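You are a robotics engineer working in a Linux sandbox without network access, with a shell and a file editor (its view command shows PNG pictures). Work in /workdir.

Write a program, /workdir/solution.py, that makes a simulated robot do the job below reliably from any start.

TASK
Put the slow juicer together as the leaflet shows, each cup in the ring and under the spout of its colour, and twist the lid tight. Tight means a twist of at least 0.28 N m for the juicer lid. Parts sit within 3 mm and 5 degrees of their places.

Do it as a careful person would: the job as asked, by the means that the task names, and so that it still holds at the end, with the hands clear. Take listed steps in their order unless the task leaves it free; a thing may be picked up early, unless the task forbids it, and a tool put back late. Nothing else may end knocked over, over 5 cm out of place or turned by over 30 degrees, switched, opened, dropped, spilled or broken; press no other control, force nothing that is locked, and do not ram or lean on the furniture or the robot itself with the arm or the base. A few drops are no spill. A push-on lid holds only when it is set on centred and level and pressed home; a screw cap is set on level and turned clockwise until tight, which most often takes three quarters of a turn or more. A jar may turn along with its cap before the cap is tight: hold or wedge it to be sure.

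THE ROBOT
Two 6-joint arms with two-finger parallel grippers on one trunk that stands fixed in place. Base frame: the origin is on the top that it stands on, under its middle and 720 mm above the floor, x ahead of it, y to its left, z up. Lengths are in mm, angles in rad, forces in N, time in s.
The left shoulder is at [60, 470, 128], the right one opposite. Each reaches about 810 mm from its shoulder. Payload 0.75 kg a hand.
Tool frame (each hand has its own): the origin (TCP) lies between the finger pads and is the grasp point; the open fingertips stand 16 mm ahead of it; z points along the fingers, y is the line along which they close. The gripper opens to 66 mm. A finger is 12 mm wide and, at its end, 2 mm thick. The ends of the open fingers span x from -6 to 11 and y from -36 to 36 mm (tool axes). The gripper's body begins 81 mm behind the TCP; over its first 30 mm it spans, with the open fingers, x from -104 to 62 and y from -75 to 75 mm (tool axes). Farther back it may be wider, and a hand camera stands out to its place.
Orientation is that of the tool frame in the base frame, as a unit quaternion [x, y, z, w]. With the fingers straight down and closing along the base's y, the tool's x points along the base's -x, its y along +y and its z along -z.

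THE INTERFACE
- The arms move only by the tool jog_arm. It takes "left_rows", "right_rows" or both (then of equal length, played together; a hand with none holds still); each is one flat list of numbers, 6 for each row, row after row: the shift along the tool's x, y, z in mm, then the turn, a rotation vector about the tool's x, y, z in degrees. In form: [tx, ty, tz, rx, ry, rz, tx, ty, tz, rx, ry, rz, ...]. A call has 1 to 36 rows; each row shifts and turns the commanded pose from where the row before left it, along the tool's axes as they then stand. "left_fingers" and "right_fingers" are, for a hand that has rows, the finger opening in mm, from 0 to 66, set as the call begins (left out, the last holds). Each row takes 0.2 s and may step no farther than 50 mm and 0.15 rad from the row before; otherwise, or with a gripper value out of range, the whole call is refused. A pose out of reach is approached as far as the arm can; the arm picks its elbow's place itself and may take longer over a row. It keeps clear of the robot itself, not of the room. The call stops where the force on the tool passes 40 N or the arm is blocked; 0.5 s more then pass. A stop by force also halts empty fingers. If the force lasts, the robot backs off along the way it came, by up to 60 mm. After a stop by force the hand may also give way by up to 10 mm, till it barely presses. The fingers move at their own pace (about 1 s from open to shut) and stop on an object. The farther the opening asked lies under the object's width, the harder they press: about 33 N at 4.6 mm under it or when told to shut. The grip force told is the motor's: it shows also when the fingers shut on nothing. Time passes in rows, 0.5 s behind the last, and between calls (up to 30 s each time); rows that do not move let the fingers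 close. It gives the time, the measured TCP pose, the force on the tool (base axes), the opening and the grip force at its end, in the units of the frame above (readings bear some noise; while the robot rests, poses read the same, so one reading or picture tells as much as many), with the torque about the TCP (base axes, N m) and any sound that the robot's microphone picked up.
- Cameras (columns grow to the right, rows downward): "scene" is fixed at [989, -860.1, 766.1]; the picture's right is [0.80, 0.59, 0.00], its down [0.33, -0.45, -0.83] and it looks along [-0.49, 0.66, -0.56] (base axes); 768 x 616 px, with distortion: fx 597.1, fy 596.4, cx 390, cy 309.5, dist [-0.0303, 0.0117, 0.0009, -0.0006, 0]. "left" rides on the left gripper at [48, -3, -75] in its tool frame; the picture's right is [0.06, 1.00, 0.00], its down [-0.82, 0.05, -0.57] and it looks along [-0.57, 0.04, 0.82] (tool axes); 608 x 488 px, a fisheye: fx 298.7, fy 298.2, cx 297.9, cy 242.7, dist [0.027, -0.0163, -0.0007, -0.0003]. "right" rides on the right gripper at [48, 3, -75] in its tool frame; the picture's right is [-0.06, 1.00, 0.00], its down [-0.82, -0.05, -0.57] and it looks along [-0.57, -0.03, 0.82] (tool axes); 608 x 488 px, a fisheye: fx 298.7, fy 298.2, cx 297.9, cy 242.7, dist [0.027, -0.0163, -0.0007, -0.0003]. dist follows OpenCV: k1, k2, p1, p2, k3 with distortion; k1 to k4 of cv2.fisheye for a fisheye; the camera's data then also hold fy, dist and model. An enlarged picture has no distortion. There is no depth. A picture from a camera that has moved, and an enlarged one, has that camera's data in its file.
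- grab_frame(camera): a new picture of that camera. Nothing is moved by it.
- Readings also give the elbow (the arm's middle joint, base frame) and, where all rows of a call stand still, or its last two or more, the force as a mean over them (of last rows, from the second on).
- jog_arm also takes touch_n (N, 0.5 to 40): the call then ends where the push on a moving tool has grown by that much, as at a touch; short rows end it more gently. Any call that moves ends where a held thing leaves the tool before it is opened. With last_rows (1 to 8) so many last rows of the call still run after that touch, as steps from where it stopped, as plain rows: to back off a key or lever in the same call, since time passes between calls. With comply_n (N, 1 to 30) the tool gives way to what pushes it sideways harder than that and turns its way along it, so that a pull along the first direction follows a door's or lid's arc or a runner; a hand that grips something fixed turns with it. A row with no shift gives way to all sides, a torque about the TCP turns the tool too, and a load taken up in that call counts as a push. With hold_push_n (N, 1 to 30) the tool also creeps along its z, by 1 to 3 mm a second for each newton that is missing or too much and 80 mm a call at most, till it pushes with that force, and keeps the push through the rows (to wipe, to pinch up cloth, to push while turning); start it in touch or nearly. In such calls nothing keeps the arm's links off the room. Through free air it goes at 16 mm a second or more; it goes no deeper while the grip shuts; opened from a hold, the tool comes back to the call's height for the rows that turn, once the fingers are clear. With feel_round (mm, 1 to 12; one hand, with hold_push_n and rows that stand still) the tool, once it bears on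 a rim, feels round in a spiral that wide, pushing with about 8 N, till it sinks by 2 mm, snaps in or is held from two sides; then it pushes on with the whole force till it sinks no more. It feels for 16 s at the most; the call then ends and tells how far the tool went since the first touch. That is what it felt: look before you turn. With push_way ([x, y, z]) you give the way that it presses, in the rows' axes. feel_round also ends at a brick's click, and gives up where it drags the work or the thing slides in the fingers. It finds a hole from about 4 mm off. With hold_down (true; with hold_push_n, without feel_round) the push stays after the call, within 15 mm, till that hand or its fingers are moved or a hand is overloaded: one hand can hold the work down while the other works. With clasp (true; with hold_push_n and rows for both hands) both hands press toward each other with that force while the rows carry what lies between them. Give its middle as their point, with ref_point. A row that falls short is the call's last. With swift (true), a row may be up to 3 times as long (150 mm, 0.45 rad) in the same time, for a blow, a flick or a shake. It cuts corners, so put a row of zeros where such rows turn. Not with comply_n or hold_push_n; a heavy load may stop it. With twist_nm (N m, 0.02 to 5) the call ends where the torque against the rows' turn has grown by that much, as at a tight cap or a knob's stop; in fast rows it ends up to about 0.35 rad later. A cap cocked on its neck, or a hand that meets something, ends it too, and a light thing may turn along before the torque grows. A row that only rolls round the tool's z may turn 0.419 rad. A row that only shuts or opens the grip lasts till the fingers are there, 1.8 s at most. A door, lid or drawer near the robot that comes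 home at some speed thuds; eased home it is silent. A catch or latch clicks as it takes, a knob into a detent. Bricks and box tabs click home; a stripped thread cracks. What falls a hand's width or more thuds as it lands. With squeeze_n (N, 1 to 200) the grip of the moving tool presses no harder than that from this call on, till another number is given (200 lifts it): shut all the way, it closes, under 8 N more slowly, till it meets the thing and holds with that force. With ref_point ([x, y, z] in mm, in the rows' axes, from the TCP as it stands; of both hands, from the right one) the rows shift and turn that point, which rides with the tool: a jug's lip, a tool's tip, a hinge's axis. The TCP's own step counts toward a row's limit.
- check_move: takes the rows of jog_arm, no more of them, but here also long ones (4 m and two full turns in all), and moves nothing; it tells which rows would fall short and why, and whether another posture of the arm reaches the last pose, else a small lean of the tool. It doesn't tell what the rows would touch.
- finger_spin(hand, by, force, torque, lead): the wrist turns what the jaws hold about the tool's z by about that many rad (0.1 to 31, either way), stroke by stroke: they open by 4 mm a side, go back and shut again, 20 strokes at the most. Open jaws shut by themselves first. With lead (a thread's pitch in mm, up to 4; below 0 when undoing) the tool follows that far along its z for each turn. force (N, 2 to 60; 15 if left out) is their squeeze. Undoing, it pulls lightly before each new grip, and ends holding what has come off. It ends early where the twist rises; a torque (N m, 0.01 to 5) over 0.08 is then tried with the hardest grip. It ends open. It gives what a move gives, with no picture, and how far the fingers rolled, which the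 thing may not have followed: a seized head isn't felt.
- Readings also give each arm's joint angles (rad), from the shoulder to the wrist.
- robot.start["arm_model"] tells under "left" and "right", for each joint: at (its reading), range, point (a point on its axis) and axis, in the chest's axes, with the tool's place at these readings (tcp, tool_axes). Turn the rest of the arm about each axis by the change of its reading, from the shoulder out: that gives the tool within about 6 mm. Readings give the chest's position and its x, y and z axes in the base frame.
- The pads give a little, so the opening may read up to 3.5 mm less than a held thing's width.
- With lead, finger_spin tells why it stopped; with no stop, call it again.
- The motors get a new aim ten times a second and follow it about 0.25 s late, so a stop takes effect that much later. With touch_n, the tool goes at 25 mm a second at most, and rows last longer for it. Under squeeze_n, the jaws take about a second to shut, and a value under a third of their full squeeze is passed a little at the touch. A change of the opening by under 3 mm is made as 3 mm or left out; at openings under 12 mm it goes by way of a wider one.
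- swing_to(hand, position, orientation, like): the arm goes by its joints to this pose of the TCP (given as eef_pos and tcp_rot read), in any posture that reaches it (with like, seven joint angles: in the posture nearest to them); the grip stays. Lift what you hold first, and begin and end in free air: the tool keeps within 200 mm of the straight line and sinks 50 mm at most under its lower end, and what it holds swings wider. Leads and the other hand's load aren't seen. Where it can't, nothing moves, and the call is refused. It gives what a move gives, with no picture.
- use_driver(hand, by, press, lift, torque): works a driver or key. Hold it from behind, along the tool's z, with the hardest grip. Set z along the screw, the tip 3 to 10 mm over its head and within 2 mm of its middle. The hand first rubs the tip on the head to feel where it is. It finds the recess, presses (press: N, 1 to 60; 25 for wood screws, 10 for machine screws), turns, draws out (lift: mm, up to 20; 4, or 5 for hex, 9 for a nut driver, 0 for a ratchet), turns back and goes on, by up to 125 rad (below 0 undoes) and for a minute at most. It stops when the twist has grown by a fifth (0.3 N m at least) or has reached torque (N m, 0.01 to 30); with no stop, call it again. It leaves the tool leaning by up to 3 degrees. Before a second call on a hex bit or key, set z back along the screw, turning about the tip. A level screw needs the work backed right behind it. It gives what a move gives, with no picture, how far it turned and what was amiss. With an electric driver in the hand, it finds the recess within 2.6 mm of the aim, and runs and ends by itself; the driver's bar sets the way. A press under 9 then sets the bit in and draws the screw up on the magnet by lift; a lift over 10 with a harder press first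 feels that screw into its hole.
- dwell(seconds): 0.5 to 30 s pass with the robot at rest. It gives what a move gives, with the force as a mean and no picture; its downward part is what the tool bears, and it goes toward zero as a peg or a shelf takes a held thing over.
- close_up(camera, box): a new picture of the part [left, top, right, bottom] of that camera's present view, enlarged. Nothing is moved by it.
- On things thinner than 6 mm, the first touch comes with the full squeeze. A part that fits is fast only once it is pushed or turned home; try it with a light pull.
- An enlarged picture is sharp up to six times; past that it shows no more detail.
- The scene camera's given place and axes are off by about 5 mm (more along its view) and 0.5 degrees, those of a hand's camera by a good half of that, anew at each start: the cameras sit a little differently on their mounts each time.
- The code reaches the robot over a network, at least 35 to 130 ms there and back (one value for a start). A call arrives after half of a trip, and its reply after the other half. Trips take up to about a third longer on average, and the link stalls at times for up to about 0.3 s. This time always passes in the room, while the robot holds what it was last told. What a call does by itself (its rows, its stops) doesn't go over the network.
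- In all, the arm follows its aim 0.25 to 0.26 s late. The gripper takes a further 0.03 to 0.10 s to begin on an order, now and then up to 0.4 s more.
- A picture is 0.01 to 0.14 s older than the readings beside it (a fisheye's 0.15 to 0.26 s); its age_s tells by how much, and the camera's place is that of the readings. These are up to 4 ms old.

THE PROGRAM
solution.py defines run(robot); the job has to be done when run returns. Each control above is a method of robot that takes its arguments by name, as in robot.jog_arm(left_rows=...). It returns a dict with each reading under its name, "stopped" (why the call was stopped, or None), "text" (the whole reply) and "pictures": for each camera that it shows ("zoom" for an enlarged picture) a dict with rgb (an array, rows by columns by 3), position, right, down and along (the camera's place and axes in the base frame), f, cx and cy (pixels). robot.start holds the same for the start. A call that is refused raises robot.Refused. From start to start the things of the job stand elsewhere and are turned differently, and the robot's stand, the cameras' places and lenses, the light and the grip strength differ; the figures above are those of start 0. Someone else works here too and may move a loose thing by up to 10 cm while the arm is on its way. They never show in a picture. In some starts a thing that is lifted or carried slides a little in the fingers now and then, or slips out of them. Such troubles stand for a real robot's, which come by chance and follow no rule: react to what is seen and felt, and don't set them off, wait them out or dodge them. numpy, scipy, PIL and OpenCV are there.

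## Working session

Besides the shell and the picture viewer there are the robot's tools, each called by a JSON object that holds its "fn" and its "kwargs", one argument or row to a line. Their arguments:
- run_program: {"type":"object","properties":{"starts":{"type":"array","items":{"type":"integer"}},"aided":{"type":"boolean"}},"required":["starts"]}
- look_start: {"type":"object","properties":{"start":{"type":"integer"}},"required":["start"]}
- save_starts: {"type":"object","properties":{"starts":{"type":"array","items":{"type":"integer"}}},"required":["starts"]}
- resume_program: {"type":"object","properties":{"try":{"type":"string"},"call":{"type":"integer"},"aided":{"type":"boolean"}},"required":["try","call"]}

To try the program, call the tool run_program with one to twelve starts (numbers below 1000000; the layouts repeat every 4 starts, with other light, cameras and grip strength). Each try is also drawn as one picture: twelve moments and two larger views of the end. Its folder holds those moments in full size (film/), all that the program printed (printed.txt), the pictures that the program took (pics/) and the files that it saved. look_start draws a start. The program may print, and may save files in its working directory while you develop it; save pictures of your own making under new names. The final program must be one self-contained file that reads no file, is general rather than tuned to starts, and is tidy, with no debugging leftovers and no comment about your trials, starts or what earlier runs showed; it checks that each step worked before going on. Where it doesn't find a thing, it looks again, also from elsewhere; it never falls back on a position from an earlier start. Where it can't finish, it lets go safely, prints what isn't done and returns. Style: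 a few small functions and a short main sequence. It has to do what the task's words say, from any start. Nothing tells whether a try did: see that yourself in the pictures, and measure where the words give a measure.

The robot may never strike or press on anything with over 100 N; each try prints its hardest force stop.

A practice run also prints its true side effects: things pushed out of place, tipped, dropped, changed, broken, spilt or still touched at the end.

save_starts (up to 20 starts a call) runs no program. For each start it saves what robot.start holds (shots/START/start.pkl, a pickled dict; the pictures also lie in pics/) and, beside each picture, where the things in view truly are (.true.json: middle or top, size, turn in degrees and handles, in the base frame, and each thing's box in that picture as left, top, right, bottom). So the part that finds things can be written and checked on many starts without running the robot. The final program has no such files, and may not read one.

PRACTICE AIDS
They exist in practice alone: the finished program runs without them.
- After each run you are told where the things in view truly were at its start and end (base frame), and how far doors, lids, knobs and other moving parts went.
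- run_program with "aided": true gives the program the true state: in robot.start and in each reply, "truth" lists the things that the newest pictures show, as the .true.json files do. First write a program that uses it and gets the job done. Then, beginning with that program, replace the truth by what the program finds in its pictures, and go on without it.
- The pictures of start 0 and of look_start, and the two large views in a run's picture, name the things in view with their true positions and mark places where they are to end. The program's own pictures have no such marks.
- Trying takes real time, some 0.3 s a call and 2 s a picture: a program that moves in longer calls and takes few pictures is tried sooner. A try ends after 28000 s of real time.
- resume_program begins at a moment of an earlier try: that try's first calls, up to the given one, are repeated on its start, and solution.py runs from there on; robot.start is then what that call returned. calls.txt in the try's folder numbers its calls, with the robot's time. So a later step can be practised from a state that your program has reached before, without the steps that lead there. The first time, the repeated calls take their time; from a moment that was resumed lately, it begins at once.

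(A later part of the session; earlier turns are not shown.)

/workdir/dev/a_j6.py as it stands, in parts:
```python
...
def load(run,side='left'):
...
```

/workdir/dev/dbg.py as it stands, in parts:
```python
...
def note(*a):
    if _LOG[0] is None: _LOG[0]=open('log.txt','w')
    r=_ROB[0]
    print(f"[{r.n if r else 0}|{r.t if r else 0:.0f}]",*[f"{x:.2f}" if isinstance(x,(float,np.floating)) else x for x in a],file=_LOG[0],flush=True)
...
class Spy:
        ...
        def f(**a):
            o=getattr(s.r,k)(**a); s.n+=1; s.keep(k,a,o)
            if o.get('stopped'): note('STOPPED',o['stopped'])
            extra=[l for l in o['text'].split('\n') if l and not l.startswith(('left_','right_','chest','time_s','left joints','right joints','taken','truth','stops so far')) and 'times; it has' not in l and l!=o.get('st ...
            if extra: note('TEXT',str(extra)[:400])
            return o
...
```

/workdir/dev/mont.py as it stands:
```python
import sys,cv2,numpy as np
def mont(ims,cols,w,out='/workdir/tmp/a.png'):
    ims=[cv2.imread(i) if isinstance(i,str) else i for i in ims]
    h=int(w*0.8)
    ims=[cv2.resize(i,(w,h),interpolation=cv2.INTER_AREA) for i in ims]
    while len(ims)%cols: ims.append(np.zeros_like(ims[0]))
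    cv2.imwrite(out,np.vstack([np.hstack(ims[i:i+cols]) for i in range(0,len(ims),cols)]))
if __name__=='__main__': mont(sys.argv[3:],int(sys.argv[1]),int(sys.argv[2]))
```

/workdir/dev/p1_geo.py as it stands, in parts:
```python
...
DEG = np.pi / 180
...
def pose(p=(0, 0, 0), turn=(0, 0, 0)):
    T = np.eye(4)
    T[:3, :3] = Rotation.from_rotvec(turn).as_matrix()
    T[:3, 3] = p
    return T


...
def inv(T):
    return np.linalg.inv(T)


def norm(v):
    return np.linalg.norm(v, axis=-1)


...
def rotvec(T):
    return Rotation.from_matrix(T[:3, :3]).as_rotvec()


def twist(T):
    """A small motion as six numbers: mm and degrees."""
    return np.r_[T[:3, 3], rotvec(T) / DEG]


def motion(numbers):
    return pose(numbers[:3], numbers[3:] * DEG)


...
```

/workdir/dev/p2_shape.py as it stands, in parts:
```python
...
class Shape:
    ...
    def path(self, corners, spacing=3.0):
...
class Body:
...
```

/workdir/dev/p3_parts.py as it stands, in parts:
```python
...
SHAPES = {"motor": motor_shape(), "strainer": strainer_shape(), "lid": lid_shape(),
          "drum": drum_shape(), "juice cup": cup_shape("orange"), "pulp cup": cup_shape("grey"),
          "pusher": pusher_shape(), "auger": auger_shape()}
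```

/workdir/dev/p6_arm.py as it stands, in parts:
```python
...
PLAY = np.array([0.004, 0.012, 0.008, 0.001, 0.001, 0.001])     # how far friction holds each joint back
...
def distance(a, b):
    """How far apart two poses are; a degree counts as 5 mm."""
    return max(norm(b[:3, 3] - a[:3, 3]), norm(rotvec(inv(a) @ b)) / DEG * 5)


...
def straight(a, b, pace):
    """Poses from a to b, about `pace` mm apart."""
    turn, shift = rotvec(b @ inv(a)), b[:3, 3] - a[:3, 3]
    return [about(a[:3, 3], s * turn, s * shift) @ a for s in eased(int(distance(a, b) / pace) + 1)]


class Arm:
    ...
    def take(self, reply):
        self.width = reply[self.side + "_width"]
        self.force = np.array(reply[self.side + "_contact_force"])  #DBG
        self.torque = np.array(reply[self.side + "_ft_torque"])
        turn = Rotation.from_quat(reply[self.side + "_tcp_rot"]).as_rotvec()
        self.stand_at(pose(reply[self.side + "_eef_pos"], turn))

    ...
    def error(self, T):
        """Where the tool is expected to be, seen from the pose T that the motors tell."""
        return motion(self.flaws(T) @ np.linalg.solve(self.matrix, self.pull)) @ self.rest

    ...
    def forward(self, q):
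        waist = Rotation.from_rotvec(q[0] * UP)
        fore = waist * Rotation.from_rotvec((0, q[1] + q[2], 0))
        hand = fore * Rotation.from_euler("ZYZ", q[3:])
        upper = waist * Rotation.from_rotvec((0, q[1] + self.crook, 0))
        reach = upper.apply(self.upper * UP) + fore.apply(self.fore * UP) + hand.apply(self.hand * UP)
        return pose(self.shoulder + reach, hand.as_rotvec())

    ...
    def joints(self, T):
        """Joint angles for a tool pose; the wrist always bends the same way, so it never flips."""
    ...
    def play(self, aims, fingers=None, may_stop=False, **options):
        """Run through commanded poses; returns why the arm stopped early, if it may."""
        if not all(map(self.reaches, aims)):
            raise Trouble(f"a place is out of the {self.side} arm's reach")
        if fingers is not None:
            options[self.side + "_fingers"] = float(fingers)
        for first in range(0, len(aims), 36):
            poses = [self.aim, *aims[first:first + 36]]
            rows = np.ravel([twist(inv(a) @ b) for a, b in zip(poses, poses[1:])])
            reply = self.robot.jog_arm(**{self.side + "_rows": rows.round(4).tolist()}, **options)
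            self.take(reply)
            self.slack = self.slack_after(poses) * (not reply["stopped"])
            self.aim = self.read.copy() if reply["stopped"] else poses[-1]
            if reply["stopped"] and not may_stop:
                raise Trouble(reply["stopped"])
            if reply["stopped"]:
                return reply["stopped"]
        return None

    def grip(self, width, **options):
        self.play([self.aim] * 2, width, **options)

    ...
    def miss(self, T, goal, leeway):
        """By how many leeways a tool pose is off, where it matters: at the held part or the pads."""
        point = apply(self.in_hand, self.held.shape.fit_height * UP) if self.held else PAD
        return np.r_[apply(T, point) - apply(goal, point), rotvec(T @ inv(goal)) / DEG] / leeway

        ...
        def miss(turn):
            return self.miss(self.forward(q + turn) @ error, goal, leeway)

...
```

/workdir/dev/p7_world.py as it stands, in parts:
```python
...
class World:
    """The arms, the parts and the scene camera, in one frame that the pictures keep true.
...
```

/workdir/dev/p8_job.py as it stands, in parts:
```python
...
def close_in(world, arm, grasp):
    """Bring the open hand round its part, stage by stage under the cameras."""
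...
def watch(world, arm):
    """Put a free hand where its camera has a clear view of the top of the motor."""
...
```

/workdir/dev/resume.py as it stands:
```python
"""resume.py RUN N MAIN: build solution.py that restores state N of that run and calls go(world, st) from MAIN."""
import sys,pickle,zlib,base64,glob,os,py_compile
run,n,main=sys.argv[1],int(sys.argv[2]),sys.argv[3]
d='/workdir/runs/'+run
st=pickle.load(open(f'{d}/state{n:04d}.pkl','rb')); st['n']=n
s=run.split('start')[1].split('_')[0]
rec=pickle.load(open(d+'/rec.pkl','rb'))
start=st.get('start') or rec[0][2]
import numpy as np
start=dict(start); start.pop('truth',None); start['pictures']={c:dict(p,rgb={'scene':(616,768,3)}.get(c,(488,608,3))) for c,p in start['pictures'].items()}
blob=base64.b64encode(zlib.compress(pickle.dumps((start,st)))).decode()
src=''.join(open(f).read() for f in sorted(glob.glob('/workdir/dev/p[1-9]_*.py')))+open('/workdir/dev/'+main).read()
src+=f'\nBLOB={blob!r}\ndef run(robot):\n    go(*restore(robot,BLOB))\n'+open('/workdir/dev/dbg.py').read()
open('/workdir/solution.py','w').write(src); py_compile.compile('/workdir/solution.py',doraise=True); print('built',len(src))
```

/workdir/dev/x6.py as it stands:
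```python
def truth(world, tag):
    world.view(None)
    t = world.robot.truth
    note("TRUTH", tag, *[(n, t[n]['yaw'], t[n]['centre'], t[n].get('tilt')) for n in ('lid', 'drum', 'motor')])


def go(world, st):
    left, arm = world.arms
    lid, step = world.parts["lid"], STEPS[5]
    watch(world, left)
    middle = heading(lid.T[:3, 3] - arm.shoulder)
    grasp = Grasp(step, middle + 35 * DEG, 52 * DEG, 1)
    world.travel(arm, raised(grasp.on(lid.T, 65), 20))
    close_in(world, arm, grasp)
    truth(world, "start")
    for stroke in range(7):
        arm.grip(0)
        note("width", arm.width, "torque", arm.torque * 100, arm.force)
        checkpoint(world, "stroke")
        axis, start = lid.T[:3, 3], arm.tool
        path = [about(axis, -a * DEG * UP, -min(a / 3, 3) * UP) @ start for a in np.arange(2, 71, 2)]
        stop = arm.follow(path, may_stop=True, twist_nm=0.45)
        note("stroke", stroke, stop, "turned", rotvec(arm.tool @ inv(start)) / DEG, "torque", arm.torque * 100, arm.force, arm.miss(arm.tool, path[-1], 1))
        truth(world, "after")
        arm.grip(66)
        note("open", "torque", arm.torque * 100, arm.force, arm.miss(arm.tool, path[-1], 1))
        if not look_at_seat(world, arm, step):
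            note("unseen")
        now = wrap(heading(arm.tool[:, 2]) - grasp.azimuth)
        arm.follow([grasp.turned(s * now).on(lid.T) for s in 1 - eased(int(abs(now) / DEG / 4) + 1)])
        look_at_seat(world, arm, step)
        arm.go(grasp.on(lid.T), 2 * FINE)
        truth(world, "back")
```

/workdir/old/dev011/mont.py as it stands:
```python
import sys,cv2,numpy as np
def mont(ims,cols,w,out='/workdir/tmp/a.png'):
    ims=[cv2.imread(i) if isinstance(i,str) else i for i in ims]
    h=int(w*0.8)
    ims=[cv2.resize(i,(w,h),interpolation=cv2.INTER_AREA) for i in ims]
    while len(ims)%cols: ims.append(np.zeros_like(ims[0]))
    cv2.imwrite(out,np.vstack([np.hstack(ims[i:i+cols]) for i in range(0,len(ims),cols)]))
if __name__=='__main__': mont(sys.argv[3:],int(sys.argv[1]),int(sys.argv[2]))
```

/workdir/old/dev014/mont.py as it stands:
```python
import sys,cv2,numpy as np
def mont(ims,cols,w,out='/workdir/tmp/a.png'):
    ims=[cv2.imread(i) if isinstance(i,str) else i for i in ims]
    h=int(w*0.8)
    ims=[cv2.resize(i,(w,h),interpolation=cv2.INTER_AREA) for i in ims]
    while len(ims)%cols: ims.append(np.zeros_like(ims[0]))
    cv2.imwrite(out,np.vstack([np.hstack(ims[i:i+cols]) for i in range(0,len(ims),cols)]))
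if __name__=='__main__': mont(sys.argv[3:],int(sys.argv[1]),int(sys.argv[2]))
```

```bash
cd /workdir; grep -v 'steer' runs/016_start5/log.txt | cut -c1-260 | head -60
```

```text
[429|511] travel left gap 28 up 0.00 0.00 q [-0.9 -0.1  1.6 -0.   0.8  0. ] 0
[431|514]   arrived [ 0.6  1.6  1.1  0.1 -0.1  0.3]
[432|514]  look lid l:73/47,78,65,71,61,91 [2.1 0.5] est [ -1.4  -0.1 200.8   0. ] TRUE [ -1.   0. 202.   0.]
[432|514] travel right gap 28 up 0.00 0.00 q [ 0.5  0.3  1.1  0.7  1.2 -1. ] 0.08
[434|518]   arrived [-3.1 -1.4 -4.3 -0.8  0.   0.8]
[436|518]  look lid s:90/80,64,63,97,89,54|r:77/51,61,75,57 [1.8 0.3] [0.5 0. ] [0.9 0. ] est [ -1.2  -0.3 201.2   0.1] TRUE [ -1.   0. 202.   0.]
[440|522]  look lid s:89/85,61,62,96,85,58|r:74/59,51,67,60 [0.3 0.1] [0.3 0. ] [1. 0.] est [ -1.3  -0.1 200.9   0. ] TRUE [ -1.   0. 202.   0.]
[444|528]  look lid s:89/83,57,66,97,83,59|r:63/63,47,55,50 [1.  0.8] [0. 0.] [0.9 0. ] est [ -1.3  -0.1 200.9   0. ] TRUE [ -1.   0. 202.   0.]
[445|528] TRUTH start ('lid', 84.0, [468.0, -45.0, 245.0], 0) ('drum', 87.0, [468.0, -45.0, 168.0], 0) ('motor', 86.0, [469.0, -45.0, 87.0], 0)
[446|531] width 47.20 torque [-3.  1. 15.] [8.2 5.  1. ]
[446|531] CHECKPOINT stroke 446
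[447|538] stroke 0 None turned [  6.2  -0.6 -78.9] torque [-10.   0.  29.] [-4.2 -8.   0.1] [ 6.1 -6.6  3.7  4.3 -3.7 -9. ]
[448|538] TRUTH after ('lid', 5.0, [474.0, -52.0, 246.0], 4) ('drum', 83.0, [472.0, -47.0, 172.0], 4) ('motor', 86.0, [469.0, -45.0, 87.0], 0)
[449|540] open torque [-1.  7.  3.] [-3.1 -5.  -1.8] [ 7.4 -7.   6.3  4.8 -4.5 -9.6]
[452|540]  BADLOOK lid s:45/82,39,41,88,33|l:41/73,22,31,72,23|r:44/52,45,52 [0.8 0.4] [7.1 2.9] [2.2 0.6] [0.7 0. ] [0.7 0.2] est [ -0.8  -1.6 199.5   0.6] TRUE [  0.  -6. 197.   3.]
[452|540]  BADLOOK lid s:87/79,33,52,87,32|l:78/76,24,32,82,26|r:41/48,39,39 [1.3 0.5] [7.2 3.4] [1.1 0.2] [1.6 0. ] [0.7 0.1] est [ -0.4  -5.9 200.6   3.3] TRUE [  0.  -6. 197.   3.]
[452|540]   OFF lid [ 0.2 -0.7  0. ] [ 0.2 -0. ]
[452|540] unseen
[452|540] EXC Traceback (most recent call last):
  File "solution.py", line 1394, in run
    try: _run(_ROB[0])
         ~~~~^^^^^^^^^
  File "solution.py", line 1325, in run
    go(*restore(robot,BLOB))
    ~~^^^^^^^^^^^^^^^^^^^^^^
  File "solution.py", line 1318, in go
    arm.follow([grasp.turned(s * now).on(lid.T) for s in 1 - eased(int(abs(now) / DEG / 4) + 1)])
    ~~~~~~~~~~^^^^^^^^^^^^^^^^^^^^^^^^^^^^^^^^^^^^^^^^^^^^^^^^^^^^^^^^^^^^^^^^^^^^^^^^^^^^^^^^^^^
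  File "solution.py", line 718, in follow
    return self.play(aims, **options)
           ~~~~~~~~~^^^^^^^^^^^^^^^^^
  File "solution.py", line 685, in play
    reply = self.robot.jog_arm(**{self.side + "_rows": rows.round(4).tolist()}, **options)
  File "solution.py", line 1385, in f
    o=getattr(s.r,k)(**a); s.n+=1; s.keep(k,a,o)
           ~~~~~~~~~~~~^^
Refused: row 1 steps farther than a row can; nothing moved

[452|540] cpu 12.59
```

```bash
cd /workdir; cat > tmp/t.py <<'E'
import sys; sys.path.insert(0,'/workdir/dev')
from lib import *
rec=pickle.load(open('/workdir/runs/016_start5/rec.pkl','rb'))
st=pickle.load(open('/workdir/runs/016_start5/state0446.pkl','rb'))
aim=st['arms'][1]['aim']
rd=lambda o:pose(o['right_eef_pos'],Rotation.from_quat(o['right_tcp_rot']).as_rotvec())
df=lambda a,b:np.r_[a[:3,3]-b[:3,3],rotvec(a@inv(b))/DEG]
print('read-aim before',df(rd(rec[18][2]),aim), rec[18][2]['right_joint angles'])
for i in (17,18,19,21):
    k,a,o=rec[i]; print(i,k,{x:y for x,y in a.items() if 'rows' not in x}); 
    if i==19:
        rows=np.reshape(a['right_rows'],(-1,6)); print(rows[:4],rows[-2:])
        for r in rows: aim=aim@motion(r)
        print(o['text'][:1500])
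    if 'right_eef_pos' in o: print('  read-aim',df(rd(o),aim),o['right_joint angles'],o['time_s'])
E
python3 tmp/t.py; grep steer runs/016_start5/log.txt
```

```text
read-aim before [  3.4   -4.91 -14.73   1.51  -3.19  -1.15] [0.623, 0.368, 0.0, 1.169, 0.709, 0.986, -0.956]
17 grab_frame {'camera': 'scene'}
18 jog_arm {'right_fingers': 0.0}
  read-aim [  3.4   -4.91 -14.73   1.51  -3.19  -1.15] [0.623, 0.368, 0.0, 1.169, 0.709, 0.986, -0.956] 530.9
19 jog_arm {'twist_nm': 0.45}
[[-0.26 -0.32  0.8   1.51 -0.17  1.35]
 [-0.2  -0.32  0.8   1.53 -0.16  1.36]
 [-0.14 -0.33  0.79  1.54 -0.16  1.37]
 [-0.07 -0.34  0.78  1.56 -0.15  1.38]] [[ 0.48 -0.09 -0.79  1.53 -0.3   1.39]
 [ 0.57 -0.11 -0.79  1.52 -0.29  1.38]]
time_s: 538.5
left_eef_pos: [352.9, 91.5, 325.0]
left_tcp_rot: [0.37, 0.827, -0.18, 0.383]
left_contact_force: [1.7, -1.6, 0.7]
left_ft_torque: [-0.02, 0.01, -0.04]
left_width: 66.0
left_grasp_force: 0.1
left_joint angles: [0.935, -0.108, 0.0, 1.609, -0.082, 0.771, 0.126]
left_elbow: [75.9, 448.1, 433.0]
right_eef_pos: [467.8, -48.9, 275.0]
right_tcp_rot: [0.012, 0.881, 0.057, 0.47]
right_contact_force: [-4.2, -8.0, 0.1]
right_ft_torque: [-0.1, 0.0, 0.29]
right_width: 47.2
right_grasp_force: 23.9
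right_joint angles: [1.03, 0.396, 0.0, 1.164, -0.873, 1.051, 1.299]
right_elbow: [148.2, -323.9, 381.9]
right joints allow a turn about the tool's z of: [1.745, -4.363]
chest position: [-0.2, -0.0, 128.1]
chest axes: [[1.0, 0.0, 0.0], [0.0, 1.0, 0.0], [0.0, 0.0, 1.0]]
  read-aim [ -5.76  -5.03 -12.95   1.06  -2.82  -0.34] [1.03, 0.396, 0.0, 1.164, -0.873, 1.051, 1.299] 538.5
21 jog_arm {'right_fingers': 66.0}
  read-aim [ -4.56  -5.43 -10.35   1.49  -3.61  -0.94] [1.031, 0.396, 0.0, 1.162, -0.888, 1.052, 1.318] 539.9
[437|521]       steer [  0.    0.   62.6  13.8 -59.6 -29.9] [-0. -0. 16.] [5.  3.1 2.  0.1 0.1 0.1] [0.9 1.  2.3]
[438|522]       steer [  0.  -17.2  27.4   0.1  -0.7  -5.8] [ -0. -24.   0.] [ 0.6  0.7  0.2 -0.1  0.3  0.2] [7.5 3.8 2.6]
[442|528]       steer [  7.5 -29.3  37.9  -6.  -12.7   9.9] [  0. -24.  16.] [1.2 0.5 0.1 0.1 0.3 0.1] [7.2 4.4 1.7]
```

```bash
cd /workdir; cat >> dev/lib.py <<'E'
def load_world(run,n):
    st=pickle.load(open(f'/workdir/runs/{run}/state{n:04d}.pkl','rb'))
    start=dict(st.get('start') or pickle.load(open(f'/workdir/runs/{run}/rec.pkl','rb'))[0][2])
    start['pictures']={c:dict(p,rgb=np.zeros({'scene':(616,768,3)}.get(c,(488,608,3)),np.uint8)) for c,p in start['pictures'].items()}
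    class R: pass
    r=R(); r.start=start; world=World(r); put_state(world,st); return world,st
def put_state(world,st):
    world.parts={n:Body(SHAPES[n],T.copy(),n) for n,T in st['parts'].items()}; world.stack=[world.parts[n] for n in st['stack']]; world.scene.T=st['scene']
    for a,d in zip(world.arms,st['arms']): vars(a).update(d); a.held=world.parts.get(d['held'])
def rd(o,side): return pose(o[side+'_eef_pos'],Rotation.from_quat(o[side+'_tcp_rot']).as_rotvec())
def df(a,b): return np.r_[a[:3,3]-b[:3,3],rotvec(a@inv(b))/DEG]
E
cat > tmp/t.py <<'E'
import sys; sys.path.insert(0,'/workdir/dev')
from lib import *
rec=pickle.load(open('/workdir/runs/016_start5/rec.pkl','rb'))
world,st=load_world('016_start5',446); arm=world.arms[1]
a,b=rd(rec[18][2],'right'),rd(rec[19][2],'right')
print('read turned',df(b,a)); print(twist(arm.error(a)),twist(arm.error(b)))
print(np.linalg.solve(arm.matrix,arm.pull), twist(arm.rest))
print(arm.joints(a),arm.joints(b), arm.joints(arm.aim))
rows=np.reshape(rec[19][1]['right_rows'],(-1,6)); print(norm(rows[:,3:]))
aim=arm.aim
for r in rows: aim=aim@motion(r); print(arm.joints(aim))
E
python3 tmp/t.py
```

```text
read turned [  1.7   -4.     1.4    7.65   0.62 -76.84]
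[  0.92 -13.28   5.59  -1.66   0.54  -1.83] [-4.41 -3.58 15.21  1.05  0.48 -2.12]
[-0.51  0.12 -0.02  0.17  0.8  -0.55  2.02  0.73 -0.25 -0.32  0.21  0.74  0.58 -0.33 -0.24  0.07 -0.2  -0.19] [-0.3  -0.54 -0.05 -0.68 -0.03 -0.55]
[ 0.62  0.37  1.17  0.71  0.98 -0.96] [ 1.03  0.4   1.16 -0.87  1.05  1.3 ] [ 0.63  0.42  1.03  0.67  1.11 -0.85]
[2.04 2.05 2.07 2.08 2.11 2.14 2.16 2.19 2.22 2.25 2.28 2.31 2.34 2.36 2.38 2.4  2.41 2.41 2.42 2.4  2.38 2.36 2.34 2.31 2.28 2.25 2.23 2.2  2.18 2.15 2.13 2.12 2.1  2.09 2.07]
[ 0.64  0.4   1.05  0.65  1.08 -0.82]
[ 0.65  0.39  1.07  0.63  1.04 -0.79]
[ 0.65  0.38  1.09  0.61  1.01 -0.75]
[ 0.66  0.37  1.11  0.58  0.98 -0.71]
[ 0.67  0.36  1.13  0.55  0.95 -0.67]
[ 0.68  0.35  1.14  0.52  0.92 -0.62]
[ 0.69  0.34  1.16  0.49  0.9  -0.57]
[ 0.71  0.33  1.17  0.45  0.87 -0.51]
[ 0.72  0.32  1.18  0.41  0.85 -0.45]
[ 0.73  0.32  1.19  0.36  0.83 -0.39]
[ 0.74  0.31  1.2   0.32  0.81 -0.33]
[ 0.75  0.3   1.2   0.26  0.79 -0.26]
[ 0.76  0.3   1.21  0.21  0.78 -0.19]
[ 0.78  0.3   1.22  0.15  0.76 -0.11]
[ 0.79  0.29  1.22  0.09  0.76 -0.03]
[0.8  0.29 1.22 0.03 0.75 0.05]
[ 0.81  0.29  1.22 -0.03  0.75  0.12]
[ 0.83  0.29  1.22 -0.09  0.75  0.2 ]
[ 0.84  0.3   1.22 -0.16  0.76  0.28]
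[ 0.85  0.31  1.2  -0.22  0.76  0.36]
[ 0.86  0.32  1.2  -0.28  0.77  0.44]
[ 0.88  0.32  1.19 -0.33  0.79  0.51]
[ 0.89  0.33  1.19 -0.38  0.8   0.58]
[ 0.9   0.33  1.18 -0.43  0.82  0.65]
[ 0.91  0.34  1.17 -0.48  0.84  0.71]
[ 0.92  0.35  1.16 -0.52  0.86  0.77]
[ 0.93  0.35  1.15 -0.56  0.89  0.83]
[ 0.95  0.36  1.14 -0.6   0.92  0.88]
[ 0.96  0.37  1.12 -0.63  0.94  0.93]
[ 0.97  0.38  1.11 -0.66  0.97  0.98]
[ 0.98  0.39  1.09 -0.69  1.    1.02]
[ 0.99  0.41  1.07 -0.72  1.03  1.06]
[ 1.    0.42  1.05 -0.74  1.07  1.1 ]
[ 1.01  0.43  1.03 -0.76  1.1   1.13]
[ 1.02  0.45  1.01 -0.78  1.13  1.17]
```

```bash
cd /workdir; cat > tmp/t.py <<'E'
import sys; sys.path.insert(0,'/workdir/dev')
from lib import *
rec=pickle.load(open('/workdir/runs/015_start5/rec.pkl','rb'))
world,st=load_world('015_start5',17); arm=world.arms[1]
aim=rd(rec[0][2],'right')
for i,(k,a,o) in enumerate(rec):
    if 'right_rows' in a:
        rows=np.reshape(a['right_rows'],(-1,6))
        for r in rows: aim=aim@motion(r)
        if i<40 or 338<i<370 or i%20==0: print(i,len(rows),a.get('right_fingers'),'read-aim',df(rd(o,'right'),aim),'q',np.delete(o['right_joint angles'],2),'lag',1e3*(arm.joints(rd(o,'right'))-arm.joints(aim)).round(3), o['right_contact_force'])
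print(rec[352][2]['text']); print(rec[352][1])
E
python3 tmp/t.py
```

```text
4 3 None read-aim [ 1.85  0.63  0.26 -0.12  0.3   0.06] q [ 0.   -0.39  1.62 -0.    1.79  0.  ] lag [ 5.  9. -9. -3.  5.  3.] [3.5, 0.6, 4.5]
5 2 None read-aim [ 1.19  0.75  0.4   0.01  0.32 -0.04] q [ 0.   -0.41  1.63  0.    1.75  0.  ] lag [ 3.  8. -8. -1.  6.  4.] [2.9, 0.9, 4.3]
19 2 66.0 read-aim [ 0.39  0.45 -0.3   0.01  0.44 -0.04] q [-0.   -0.41  1.64  0.    1.75  0.  ] lag [ 2.  6. -4. -0.  6.  3.] [0.1, 0.0, 0.8]
20 10 None read-aim [ 0.05 -4.64  1.34  0.04  0.27 -0.33] q [ 0.06 -0.01  1.68  0.01  1.05  0.  ] lag [-12.   1.  -7.   4.  11.  -7.] [-1.4, 0.3, 1.4]
21 4 None read-aim [ 0.03 -3.67  2.28 -0.16  0.12 -0.17] q [0.09 0.09 1.69 0.   0.81 0.01] lag [-8. -2. -7.  0. 10. -6.] [-1.2, -0.2, 1.6]
24 9 None read-aim [ 0.62 -1.7   3.6  -0.11 -0.2  -0.34] q [0.1  0.13 1.81 0.01 0.66 0.02] lag [-2. -4. -6. -7.  7.  8.] [1.1, 0.0, 2.7]
27 11 None read-aim [-3.05  2.3  -3.47 -0.14  1.09  0.25] q [ 0.1   0.31  1.75  0.02  0.54 -0.01] lag [ 5.  4.  0. -3. 16.  3.] [-6.2, 0.1, -0.2]
30 1 None read-aim [-1.74  2.57 -3.1  -0.17  0.81  0.5 ] q [ 0.1   0.31  1.75  0.02  0.55 -0.01] lag [ 5.  5. -2.  0. 11. -4.] [-5.7, -0.7, -0.4]
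31 1 None read-aim [-1.19  2.04 -2.78 -0.31  0.61  0.38] q [0.1  0.31 1.75 0.02 0.55 0.  ] lag [ 5.  5. -2. -6.  8.  2.] [-1.7, 0.3, -0.1]
32 1 None read-aim [-0.64  3.1  -2.68  0.17  0.47  0.24] q [ 0.1   0.31  1.75  0.04  0.55 -0.01] lag [ 5.  6. -2.  5.  4. -2.] [-1.0, 0.9, -0.6]
33 2 None read-aim [ -0.79   2.67 -12.36  -0.23   1.51   0.62] q [ 0.1   0.3   1.75  0.02  0.55 -0.01] lag [ 5. 26. -4.  4.  5. -9.] [3.3, 0.3, -2.4]
34 1 None read-aim [ -2.05   1.89 -11.41  -0.3    1.69   0.4 ] q [0.1  0.29 1.75 0.02 0.57 0.  ] lag [ 4. 22. -2. -2. 10. -2.] [2.5, -0.4, -3.6]
37 2 None read-aim [ 1.09  2.   -7.64 -0.05  1.28  0.  ] q [ 0.1   0.29  1.77  0.03  0.53 -0.  ] lag [  4.  23. -15.  -3.  14.   7.] [6.8, 1.4, -0.7]
38 1 None read-aim [ 0.17  1.49 -8.7  -0.1   1.37 -0.15] q [ 0.1   0.29  1.78  0.02  0.52 -0.  ] lag [  4.  22. -11.  -7.  12.  12.] [7.7, 1.3, -1.1]
39 2 0.0 read-aim [-0.03  1.69 -8.7  -0.05  1.12  0.1 ] q [ 0.1   0.29  1.78  0.03  0.51 -0.01] lag [ 3. 20. -6. -0.  5.  2.] [6.0, 1.1, -0.3]
40 7 None read-aim [ -2.66   1.7  -15.59   0.03   2.07   0.3 ] q [ 0.1   0.25  1.73  0.03  0.6  -0.01] lag [ 2. 26.  5.  9.  6. -8.] [0.4, 0.5, -2.9]
60 4 None read-aim [ 0.6  -3.32 -1.51 -0.7   0.05 -0.04] q [ 0.56  0.34  1.64  0.43  0.79 -0.87] lag [ -3.   0.   1. -14.   5.   6.] [-3.4, -2.2, 0.2]
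140 1 None read-aim [ 4.47  1.06 -5.41  0.07  0.08  0.08] q [-0.17  0.23  2.04  1.13  0.97 -2.03] lag [  5.  24. -13.   8.  -6.  -9.] [4.3, -0.9, -2.2]
160 2 None read-aim [ 3.74 -2.6  -4.06 -0.68  0.18 -0.5 ] q [ 0.67  0.3   1.43  0.28  0.52 -0.33] lag [ -5.   9.  -5. -18.   5.  13.] [0.6, 0.2, 1.0]
180 3 None read-aim [ 2.23 -3.6  -8.18 -1.59  0.4  -0.01] q [ 0.67  0.34  1.41  0.26  0.54 -0.33] lag [ -4.  11.  -2. -22.  14.   5.] [-2.7, -3.8, 0.3]
260 1 None read-aim [ 0.05 -3.01 -4.18 -0.76  0.39 -0.24] q [ 0.14  0.34  1.9   1.43  0.56 -1.86] lag [ -3.   4.   1. -16.  -8.   9.] [-5.3, -2.4, 1.2]
280 2 None read-aim [ 2.32  0.53 -8.81 -1.4   0.4  -0.21] q [ 0.64  0.35  1.08  0.63  1.   -0.78] lag [  3.  15.  -7. -23.   7.  13.] [2.8, 2.1, 1.8]
320 6 None read-aim [10.95 -5.35  4.39 -0.61 -1.53 -0.6 ] q [ 0.7   0.27  1.38  0.54  0.67 -0.63] lag [-15.   8. -25. -26.   4.   0.] [-0.8, -3.7, 1.6]
339 7 None read-aim [13.88 -5.95 19.28  0.79 -3.08 -0.65] q [ 0.78  0.26  1.39  0.14  0.61 -0.09] lag [-20.  -7. -32. -19.  -8. -13.] [4.6, 0.9, 12.6]
340 13 None read-aim [13.39 -6.57 14.18  0.53 -2.64 -0.55] q [ 0.79  0.26  1.4   0.09  0.62 -0.01] lag [-21.  -5. -22. -13. -11. -17.] [3.4, -0.7, 7.0]
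341 11 None read-aim [13.33 -6.83 14.33  0.25 -2.17 -0.76] q [0.8  0.26 1.42 0.05 0.59 0.05] lag [-21.  -3. -29. -18.   3.  -8.] [5.2, 1.0, 10.2]
342 9 None read-aim [13.62 -6.41 13.74  0.42 -2.22 -0.89] q [0.81 0.26 1.45 0.01 0.55 0.1 ] lag [-21.  -3. -26. -21.  -3.  -3.] [4.6, 1.4, 8.8]
343 7 None read-aim [13.75 -5.57 14.85  0.56 -2.53 -0.82] q [0.81 0.26 1.45 0.01 0.54 0.1 ] lag [-19.  -3. -26. -24.  -8.  -2.] [6.5, 3.2, 9.4]
344 7 None read-aim [14.17 -4.66 15.99  0.89 -2.78 -0.53] q [0.81 0.26 1.46 0.01 0.53 0.1 ] lag [-21.  -3. -26. -14. -15. -15.] [5.5, 2.0, 7.5]
345 7 None read-aim [14.64 -3.51 18.6   1.13 -3.01 -0.86] q [ 0.81  0.26  1.46 -0.    0.53  0.12] lag [-18.  -3. -33. -27. -14.   3.] [11.0, 7.7, 11.5]
346 7 None read-aim [14.83 -2.86 20.84  1.24 -3.09 -0.73] q [ 0.81  0.26  1.46 -0.01  0.53  0.12] lag [-18.  -3. -39. -24. -11.  -1.] [10.3, 5.9, 12.5]
347 7 None read-aim [15.05 -2.07 23.67  1.88 -3.71 -0.69] q [ 0.81  0.26  1.47 -0.01  0.51  0.12] lag [-17.  -8. -33. -24. -27.  -1.] [12.4, 9.3, 14.4]
351 2 None read-aim [14.65 -2.07 18.67  1.94 -3.58 -0.63] q [ 0.81  0.26  1.47 -0.    0.51  0.12] lag [-18.  -6. -20. -18. -41.  -6.] [10.2, 8.9, 7.6]
352 2 50.0 read-aim [15.05 -2.67 18.17  1.75 -3.65 -0.71] q [ 0.81  0.26  1.47 -0.    0.51  0.11] lag [-18.  -5. -20. -25. -40.  -2.] [0.3, 1.4, 1.2]
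353 10 None read-aim [  2.71   0.41 -15.82   2.04  -3.58  -0.86] q [ 0.84  0.05  1.75 -0.06  0.45  0.19] lag [   9.   -6.   97.  -72. -158.   63.] [4.0, 4.4, 1.2]
358 2 66.0 read-aim [  2.21  -0.99 -16.62   1.68  -3.55  -0.99] q [ 0.84  0.04  1.75 -0.07  0.46  0.2 ] lag [  10.   -9.  100.  -82. -154.   71.] [4.2, 4.5, 1.1]
359 6 None read-aim [ -7.36  -2.1  -18.75   2.51  -4.04  -0.96] q [ 0.85 -0.3   1.84 -0.04  0.69  0.11] lag [  34.  -63.  162.  -78. -178.   72.] [3.2, 3.6, 2.9]
360 2 None read-aim [-12.15  -2.73 -27.5    1.71  -2.99  -0.3 ] q [ 0.84 -0.34  1.83 -0.04  0.76  0.07] lag [  39.  -74.  187.  -61. -171.   56.] [-1.7, 1.6, -3.3]
time_s: 419.8
left_eef_pos: [351.4, 90.8, 326.6]
left_tcp_rot: [0.368, 0.826, -0.182, 0.386]
left_contact_force: [1.0, -0.2, 0.4]
left_mean force: [0.17, 0.34, -0.01]
left_ft_torque: [0.01, 0.05, 0.02]
left_width: 66.0
left_grasp_force: 0.0
left_joint angles: [0.942, -0.113, 0.0, 1.613, -0.094, 0.766, 0.141]
left_elbow: [75.0, 449.0, 433.1]
right_eef_pos: [463.9, -44.5, 232.1]
right_tcp_rot: [-0.308, 0.845, 0.193, 0.391]
right_contact_force: [0.3, 1.4, 1.2]
right_mean force: [-0.3, -0.15, -0.55]
right_ft_torque: [-0.07, 0.06, -0.01]
right_width: 50.4
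right_grasp_force: 0.2
right_joint angles: [0.812, 0.257, 0.0, 1.473, -0.003, 0.511, 0.113]
right_elbow: [151.8, -373.2, 402.9]
right hand out of reach, approached as far as the arm can: row 1 (row 1: the arm can't take that pose from this posture; short by 0.0 mm and 0.087 rad)
right joints allow a turn about the tool's z of: [2.967, -3.142]
chest position: [-0.2, -0.0, 128.1]
chest axes: [[1.0, 0.0, 0.0], [0.0, 1.0, 0.0], [0.0, 0.0, 1.0]]
{'right_rows': [0.0, 0.0, -0.0, 0.0, 0.0, -0.0, 0.0, 0.0, -0.0, 0.0, 0.0, -0.0], 'right_fingers': 50.0}
```

```bash
cd /workdir; cat > dev/a_lag.py <<'E'
import sys; sys.path.insert(0,'/workdir/dev')
from lib import *
def data(run,side):
    rec=pickle.load(open(f'/workdir/runs/{run}/rec.pkl','rb'))
    world,st=load_world(run,min(int(f[-8:-4]) for f in glob.glob(f'/workdir/runs/{run}/state*.pkl'))); arm=world.arms[side=='right']
    aim=rd(rec[0][2],side); out=[]
    for i,(k,a,o) in enumerate(rec):
        if side+'_rows' in a:
            for r in np.reshape(a[side+'_rows'],(-1,6)): aim=aim@motion(r)
        if i==0 or side+'_rows' in a:
            T=rd(o,side); q=arm.joints(T)
            J=np.column_stack([df(arm.forward(q+d),arm.forward(q))*[1e-3,1e-3,1e-3,DEG,DEG,DEG] for d in np.eye(6)*1e-4])/1e-4
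            tau=J.T@np.r_[o[side+'_contact_force'],o[side+'_ft_torque']]
            out.append(np.r_[i,arm.joints(aim)-q,tau,q,J[2]])
    return np.array(out)
if __name__=='__main__':
  for run in sys.argv[1:]:
    for side in('left','right'):
        D=data(run,side); D0=D; D=D[D[:,0]<300]
        print(run,side,len(D))
        for j in range(6):
            A=np.c_[D[:,7+j],np.ones(len(D))]; c=np.linalg.lstsq(A,D[:,1+j],rcond=None)[0]
            A2=np.c_[A,D[:,19+j]]; c2=np.linalg.lstsq(A2,D[:,1+j],rcond=None)[0]
            print('  j',j,'mrad/Nm',c*1e3,'sd',round(D[:,1+j].std()*1e3,1),'->',round((A@c-D[:,1+j]).std()*1e3,1),c2*1e3,round((A2@c2-D[:,1+j]).std()*1e3,1))
E
python3 dev/a_lag.py 015_start5 015_start4
```

```text
015_start5 left 71
  j 0 mrad/Nm [-1.99 -3.49] sd 5.9 -> 5.8 [-2.10e+00 -3.48e+00 -3.81e+11] 5.8
  j 1 mrad/Nm [-6.37 -5.68] sd 9.7 -> 8.2 [-6.01  8.25 25.  ] 7.8
  j 2 mrad/Nm [-4.02  1.85] sd 7.6 -> 5.7 [-3.91 -1.1  -7.42] 5.7
  j 3 mrad/Nm [-6.05  5.18] sd 8.4 -> 8.3 [-4.69  8.44 69.24] 8.0
  j 4 mrad/Nm [-1.32 -7.51] sd 5.6 -> 5.5 [-1.78 -6.03 18.92] 5.3
  j 5 mrad/Nm [-9.45 -2.58] sd 8.2 -> 8.2 [-9.42e+00 -2.56e+00 -9.36e+11] 8.2
015_start5 right 116
  j 0 mrad/Nm [ 1.17 -0.09] sd 5.4 -> 5.3 [ 1.09e+00 -4.63e-02 -1.24e+12] 5.3
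  j 1 mrad/Nm [ -9.17 -11.62] sd 13.3 -> 10.4 [-8.86 -6.72  9.7 ] 10.3
  j 2 mrad/Nm [-4.75  6.85] sd 8.8 -> 5.9 [ -4.92  -0.75 -19.69] 5.8
  j 3 mrad/Nm [-14.57  12.94] sd 9.4 -> 8.9 [-19.4    7.68  88.5 ] 8.3
  j 4 mrad/Nm [-0.22 -5.45] sd 6.4 -> 6.4 [ 1.02 -0.77 63.86] 4.8
  j 5 mrad/Nm [-53.87  -6.41] sd 8.5 -> 7.8 [-5.33e+01 -6.41e+00 -1.32e+12] 7.7
015_start4 left 32
  j 0 mrad/Nm [ 1.92 -4.12] sd 4.2 -> 4.2 [ 1.97e+00 -4.12e+00 -1.78e+12] 4.1
  j 1 mrad/Nm [-2.24 -0.24] sd 6.3 -> 5.8 [-2.84  7.54 16.83] 5.5
  j 2 mrad/Nm [-4.43  1.63] sd 7.9 -> 6.0 [ -4.71 -18.68 -56.12] 5.8
  j 3 mrad/Nm [ 5.08 -0.66] sd 8.7 -> 8.7 [  4.44   7.55 241.69] 6.6
  j 4 mrad/Nm [-2.97 -4.83] sd 6.1 -> 5.8 [-1.62  0.22 72.9 ] 5.5
  j 5 mrad/Nm [-78.18   0.98] sd 7.4 -> 6.4 [-7.27e+01  1.03e+00  2.92e+12] 6.3
015_start4 right 48
  j 0 mrad/Nm [-10.53  -4.59] sd 15.4 -> 6.4 [-1.05e+01 -4.57e+00 -4.03e+11] 6.4
  j 1 mrad/Nm [-4.73 -2.88] sd 5.8 -> 4.8 [-4.92  2.13 11.1 ] 4.7
  j 2 mrad/Nm [-4.53 -5.72] sd 6.2 -> 4.4 [ -4.6  -14.76 -26.67] 4.3
  j 3 mrad/Nm [-18.15  20.59] sd 15.0 -> 9.0 [-17.1   19.99  97.31] 7.1
  j 4 mrad/Nm [-4.53 -2.2 ] sd 6.4 -> 5.6 [ -4.37  -4.48 -45.44] 5.1
  j 5 mrad/Nm [-39.13 -10.35] sd 8.3 -> 7.7 [-3.85e+01 -1.05e+01  2.98e+12] 7.6
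```

```bash
cd /workdir; cat > tmp/t.py <<'E'
import sys; sys.path.insert(0,'/workdir/dev')
from a_lag import *
np.set_printoptions(precision=1,suppress=True,linewidth=200)
D=data('015_start5','right')
for d in D:
    if 270<d[0]<362: print(int(d[0]),'lag',d[1:7]*1e3,'tau',d[7:13].round(2)*10,'q',d[13:19]*100)
E
python3 tmp/t.py | cut -c1-170
```

```text
271 lag [  2.7 -27.6  -3.2  29.5   4.7 -21.6] tau [-0.6 26.9 18.1 -4.7 -1.9 -0.4] q [  14.9   27.3  187.3  122.6   58.6 -163.2]
274 lag [ -0.8 -11.7  -7.4  19.4  -1.6   0.7] tau [ 8.4 17.8 30.9 -5.1 19.  -0.5] q [ 51.9  30.3 113.3  65.1 102.  -82.8]
275 lag [ -2.5 -13.9   2.1  22.5 -11.2  -8.2] tau [ 4.3 21.1 34.1 -5.7 20.9  0.1] q [ 64.2  35.3 101.   60.8 104.9 -74.3]
279 lag [ -2.8 -13.5   9.7  20.2  -9.7  -5.6] tau [-2.9 -7.1 -8.   1.1 -3.3  0.5] q [ 64.2  35.3 106.1  62.3 101.2 -76.7]
280 lag [ -2.9 -14.7   6.7  23.2  -7.2 -12.8] tau [-3.4 -3.  -9.3  0.8 -6.4  0.2] q [ 64.2  35.4 108.2  62.8 100.  -77.5]
281 lag [ -8.2 -45.3  25.4  26.6 -19.  -19.7] tau [ -4.2  18.8  -5.   -0.3 -10.5   0.2] q [ 63.9  33.5 123.6  70.6  88.5 -89.9]
282 lag [ -7.8 -49.6  28.5  25.5 -19.1 -15.9] tau [-12.3  13.2 -12.9  -0.5 -15.3   0. ] q [ 63.9  33.5 124.8  71.   87.6 -91. ]
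283 lag [ -8.  -44.   18.2  21.4 -11.2 -10.8] tau [ -8.2  16.8  -7.8  -0.4 -12.2   0.5] q [ 63.9  32.6 125.9  71.1  87.4 -91. ]
287 lag [ -7.7 -40.7  12.3  23.5  -5.1  -7.4] tau [ -8.7  15.6 -11.    0.  -14.3  -0.1] q [ 63.9  32.3 127.2  71.3  84.6 -91.2]
288 lag [ -7.1 -39.6  11.   26.3  -4.1 -12.3] tau [-5.2 19.8  0.1 -1.6 -8.2 -0.2] q [ 63.8  32.  127.3  72.   85.7 -91.8]
289 lag [ -7.4 -39.8  25.7  36.2 -14.1 -24.6] tau [ -3.8  14.5  -9.1   0.9 -11.4   0.1] q [ 63.8  32.  128.1  72.7  84.6 -93. ]
290 lag [ -7.  -39.5  16.4  26.   -7.5 -12.6] tau [ -3.8  17.8  -5.3  -0.3 -10.    0. ] q [ 63.8  32.  129.7  74.3  83.7 -94.8]
291 lag [ -8.  -38.6  20.6  28.   -8.9 -15.5] tau [-10.5   9.7  -9.8  -0.1 -11.4  -0.1] q [ 63.9  31.9 130.1  74.2  83.2 -94.9]
292 lag [ -6.5 -39.1  21.2  23.8 -13.3 -13.3] tau [ -8.2  12.6  -8.8  -0.  -11.5   0.3] q [ 63.7  31.9 130.7  74.7  83.1 -95.2]
293 lag [ -6.7 -38.8  26.7  26.8 -18.  -20.5] tau [ -7.8  12.8  -7.3   0.2 -10.    0.6] q [ 63.8  31.9 131.1  74.9  82.7 -95.6]
294 lag [ -5.9 -39.1  23.1  26.3 -16.4 -19.8] tau [ -4.2  13.7  -9.1   1.5 -11.1   0.5] q [ 63.7  32.  132.3  75.4  81.8 -96.6]
295 lag [ -5.3 -37.3  20.   27.4 -11.1 -12.4] tau [ -5.    7.1 -14.5   1.3 -12.6  -0.4] q [ 63.6  31.8 133.6  76.4  80.4 -98.8]
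296 lag [ -2.9 -32.3  18.1  25.5  -6.5 -13.4] tau [ -7.5  10.2  -8.2  -0.1 -10.9  -0.5] q [ 63.4  31.3 134.7  77.8  79.5 -99.3]
297 lag [ 11.7 -30.3  20.3  14.6 -12.2   0. ] tau [-13.1  -7.7 -15.6   0.2  -8.8  -0.5] q [ 64.3  31.1 134.5  74.5  78.3 -95.5]
298 lag [ 12.  -24.9  15.3  15.   -0.2  -3.5] tau [-13.5 -12.7 -24.4   1.5 -14.3  -1.1] q [ 65.7  30.5 135.   70.6  75.5 -90.2]
302 lag [ 12.3 -23.8  13.1  16.1  -0.8   8.6] tau [-17.2 -11.  -24.   -0.9 -14.7  -1.6] q [ 65.7  30.4 135.2  70.8  75.4 -90.1]
303 lag [ 12.  -22.5  19.2  27.1  -0.1  -7.9] tau [ -8.1  -9.8 -12.3  -0.6  -7.   -1.9] q [ 65.7  30.3 135.3  70.   75.  -87.3]
304 lag [ 12.  -22.1  25.6  34.1   0.1 -21.6] tau [-19.9  -4.6 -19.1  -1.8 -14.6  -0.9] q [ 65.7  30.2 135.5  70.4  74.8 -87.7]
308 lag [ 12.7 -21.8  24.   25.1  -1.1  -5.6] tau [-18.7 -15.3 -30.9   0.8 -17.8  -1.9] q [ 65.6  30.2 135.6  70.8  74.6 -87.7]
309 lag [ 14.2 -21.9  28.6  22.8  -0.8  -4.8] tau [-18.1 -18.8 -32.    1.6 -17.8  -1.3] q [ 66.7  28.9 137.7  68.3  71.  -83.9]
310 lag [ 17.5 -20.6  30.3  16.9  -2.3   1.3] tau [-20.  -24.9 -31.9   0.4 -16.4  -1.7] q [ 67.2  28.8 137.5  65.8  70.6 -80.7]
314 lag [ 14.7 -15.   21.3  16.5   6.7   7.1] tau [-21.  -27.8 -40.4  -0.2 -20.9  -3. ] q [ 67.5  28.2 138.4  65.1  69.4 -79.3]
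315 lag [ 17.4 -10.3  19.5  12.7   3.5   5. ] tau [-18.1 -29.7 -29.5   0.3 -12.8  -1.1] q [ 68.1  27.8 138.6  61.6  68.8 -73.4]
316 lag [16.4 -7.2 21.  22.3  2.3 -4.1] tau [-13.5 -24.5 -15.7  -2.2  -6.   -1.6] q [ 69.8  27.4 138.4  55.1  66.8 -66.2]
320 lag [15.1 -7.7 24.9 26.  -4.5 -0.3] tau [-11.7 -16.2  -5.8  -3.3  -2.5  -2.2] q [ 69.9  27.5 138.1  53.5  67.1 -63. ]
321 lag [19.3 -7.4 24.   6.5  1.7 14.3] tau [-16.1 -35.7 -27.4  -0.4 -10.9  -1. ] q [ 70.6  27.5 138.1  50.7  65.6 -57.5]
322 lag [ 16.7  -7.2  32.6  26.7  -2.2 -10.6] tau [ -8.1 -42.6 -30.5   0.7 -10.3  -1.5] q [ 71.7  27.4 137.3  45.1  66.2 -51.3]
326 lag [15.  -6.2 29.5 22.4  3.2 -2.9] tau [ -7.6 -37.6 -29.9   0.5 -11.3  -1.6] q [ 71.9  27.3 137.6  44.5  65.3 -49.4]
327 lag [15.3 -3.2 28.9 25.9  4.6 -8.6] tau [-16.6 -42.8 -38.7  -0.3 -16.8  -1. ] q [ 73.1  26.9 137.7  38.3  65.1 -41.3]
328 lag [18.2 -0.4 28.1 17.5  2.   5.3] tau [-15.9 -55.5 -50.1  -0.5 -19.2  -1.1] q [ 74.3  26.6 137.7  32.9  64.3 -34.8]
332 lag [17.8  0.6 27.9 17.8  1.1  9.3] tau [-11.9 -43.1 -35.   -0.9 -14.1  -1.1] q [ 74.4  26.5 137.7  31.6  64.4 -31.5]
333 lag [21.   2.4 28.8 13.6 -0.5  5. ] tau [-14.2 -51.3 -38.9  -1.8 -13.3  -1.5] q [ 75.7  26.3 137.7  24.9  64.  -21.4]
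334 lag [20.1  5.1 30.7 23.  -1.6 -1.7] tau [-15.7 -60.1 -44.6  -2.3 -14.5  -0.8] q [ 77.2  26.  138.1  18.7  62.6 -14.8]
335 lag [20.5  6.1 34.3 23.3 -0.5  2.2] tau [-17.1 -72.2 -61.6  -2.5 -22.3  -1.1] q [ 78.   25.9 138.5  15.2  61.4 -10.2]
339 lag [20.   6.9 32.  19.   7.7 12.5] tau [-16.8 -68.2 -62.   -3.5 -24.1  -1.5] q [ 78.1  25.8 138.8  14.7  61.1  -8.7]
340 lag [21.3  5.2 21.6 13.5 11.  17.4] tau [-19.3 -39.8 -35.6  -5.1 -14.8  -0.9] q [ 79.1  26.  139.8   9.8  61.5  -1.5]
341 lag [21.1  3.2 29.2 18.5 -3.3  8.2] tau [-18.8 -53.3 -51.4  -4.3 -19.8  -0.7] q [ 80.1  26.2 141.6   4.9  58.7   4.9]
342 lag [20.7  2.9 25.8 21.2  3.   3.1] tau [-14.2 -45.9 -45.5  -3.9 -17.7  -1.1] q [ 80.9  26.2 144.4   1.2  54.8   9.4]
343 lag [19.4  3.3 26.3 24.2  7.7  2.2] tau [-16.  -46.6 -52.6  -4.3 -21.8  -0.8] q [ 81.1  26.2 145.2   0.7  53.6  10. ]
344 lag [20.7  3.4 26.3 13.7 14.7 14.9] tau [-17.1 -39.8 -44.1  -5.7 -19.6  -1.7] q [ 80.9  26.2 145.9   1.3  52.6   9.4]
345 lag [17.6  3.1 32.6 27.5 14.4 -2.7] tau [-17.1 -53.4 -74.   -4.6 -33.9  -0.8] q [ 81.2  26.2 145.8  -0.4  52.8  11.6]
346 lag [17.8  3.4 38.6 23.9 10.5  1.4] tau [-20.9 -59.8 -74.1  -5.  -31.8  -0.8] q [ 81.2  26.2 145.9  -0.3  52.7  11.4]
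347 lag [17.1  8.1 33.2 24.4 26.8  1.3] tau [-16.1 -67.5 -90.2  -4.4 -40.3  -1. ] q [ 81.3  25.7 147.2  -0.6  50.7  11.8]
351 lag [17.6  5.5 20.4 18.3 41.4  5.9] tau [ -7.9 -34.5 -61.4  -3.5 -32.5  -1.6] q [ 81.2  25.7 147.2  -0.1  50.8  11.4]
352 lag [17.7  5.3 19.9 24.7 40.5  2. ] tau [ 4.3 -4.8 -6.6  0.7 -2.5  0. ] q [ 81.2  25.7 147.3  -0.7  50.9  11.8]
353 lag [ -9.4   6.4 -96.7  72.  158.  -62.6] tau [  0.1  -1.  -17.8  -0.9 -10.2  -0.6] q [ 84.1   4.8 174.9  -5.9  45.2  18.7]
358 lag [-10.2   8.7 -99.8  82.5 153.5 -71.2] tau [  0.2   1.6 -15.9  -0.4  -8.6  -0.4] q [ 84.2   4.5 175.2  -7.   45.7  19.6]
359 lag [ -34.5   62.5 -161.5   78.4  178.4  -71.9] tau [ -0.   -4.1 -19.7  -0.4 -11.4  -0. ] q [ 85.3 -29.7 183.9  -4.7  69.   11.2]
360 lag [ -38.6   73.8 -187.4   60.7  170.8  -55.7] tau [ 9.1 12.9 14.2  3.9  4.2  0.7] q [ 84.1 -34.3 183.2  -3.5  76.5   7.6]
```

```bash
cd /workdir; python3 - <<'E'
import re
p='dev/p6_arm.py'; s=open(p).read()
s=s.replace('''        for first in range(0, len(aims), 36):
''','''        aims = [T for a, b in zip([self.aim, *aims], aims)
                for T in (straight(a, b, 28) if distance(a, b) > 40 else [b])]
        for first in range(0, len(aims), 36):
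''')
s=s.replace('''    def grip(self, width''','''    def reset_aim(self):
        """In free air: command a pose outright, since stops and contacts shift the commanded one."""
        q = self.joints(self.read)
        self.aim = self.forward(q + self.slack * PLAY)
        self.take(self.robot.swing_to(
            hand=self.side, position=self.aim[:3, 3].tolist(), like=np.insert(q, 2, 0).tolist(),
            orientation=Rotation.from_matrix(self.aim[:3, :3]).as_quat().tolist()))

    def grip(self, width''')
open(p,'w').write(s)
p='dev/x6.py'; s=open(p).read()
s=s.replace('''    watch(world, left)
''','''    for a in world.arms:
        note("lag", a.miss(a.read, a.aim, 1), a.slack)
        a.reset_aim()
        note("lag", a.miss(a.read, a.aim, 1))
    watch(world, left)
''').replace('''    close_in(world, arm, grasp)
''','''    note("lag", arm.miss(arm.read, arm.aim, 1))
    close_in(world, arm, grasp)
''').replace('''        truth(world, "after")
''','''        note("lag", arm.miss(arm.read, arm.aim, 1))
        truth(world, "after")
''')
open(p,'w').write(s)
E
python3 dev/resume.py 015_start5 428 x6.py
```

```text
built 79162
```

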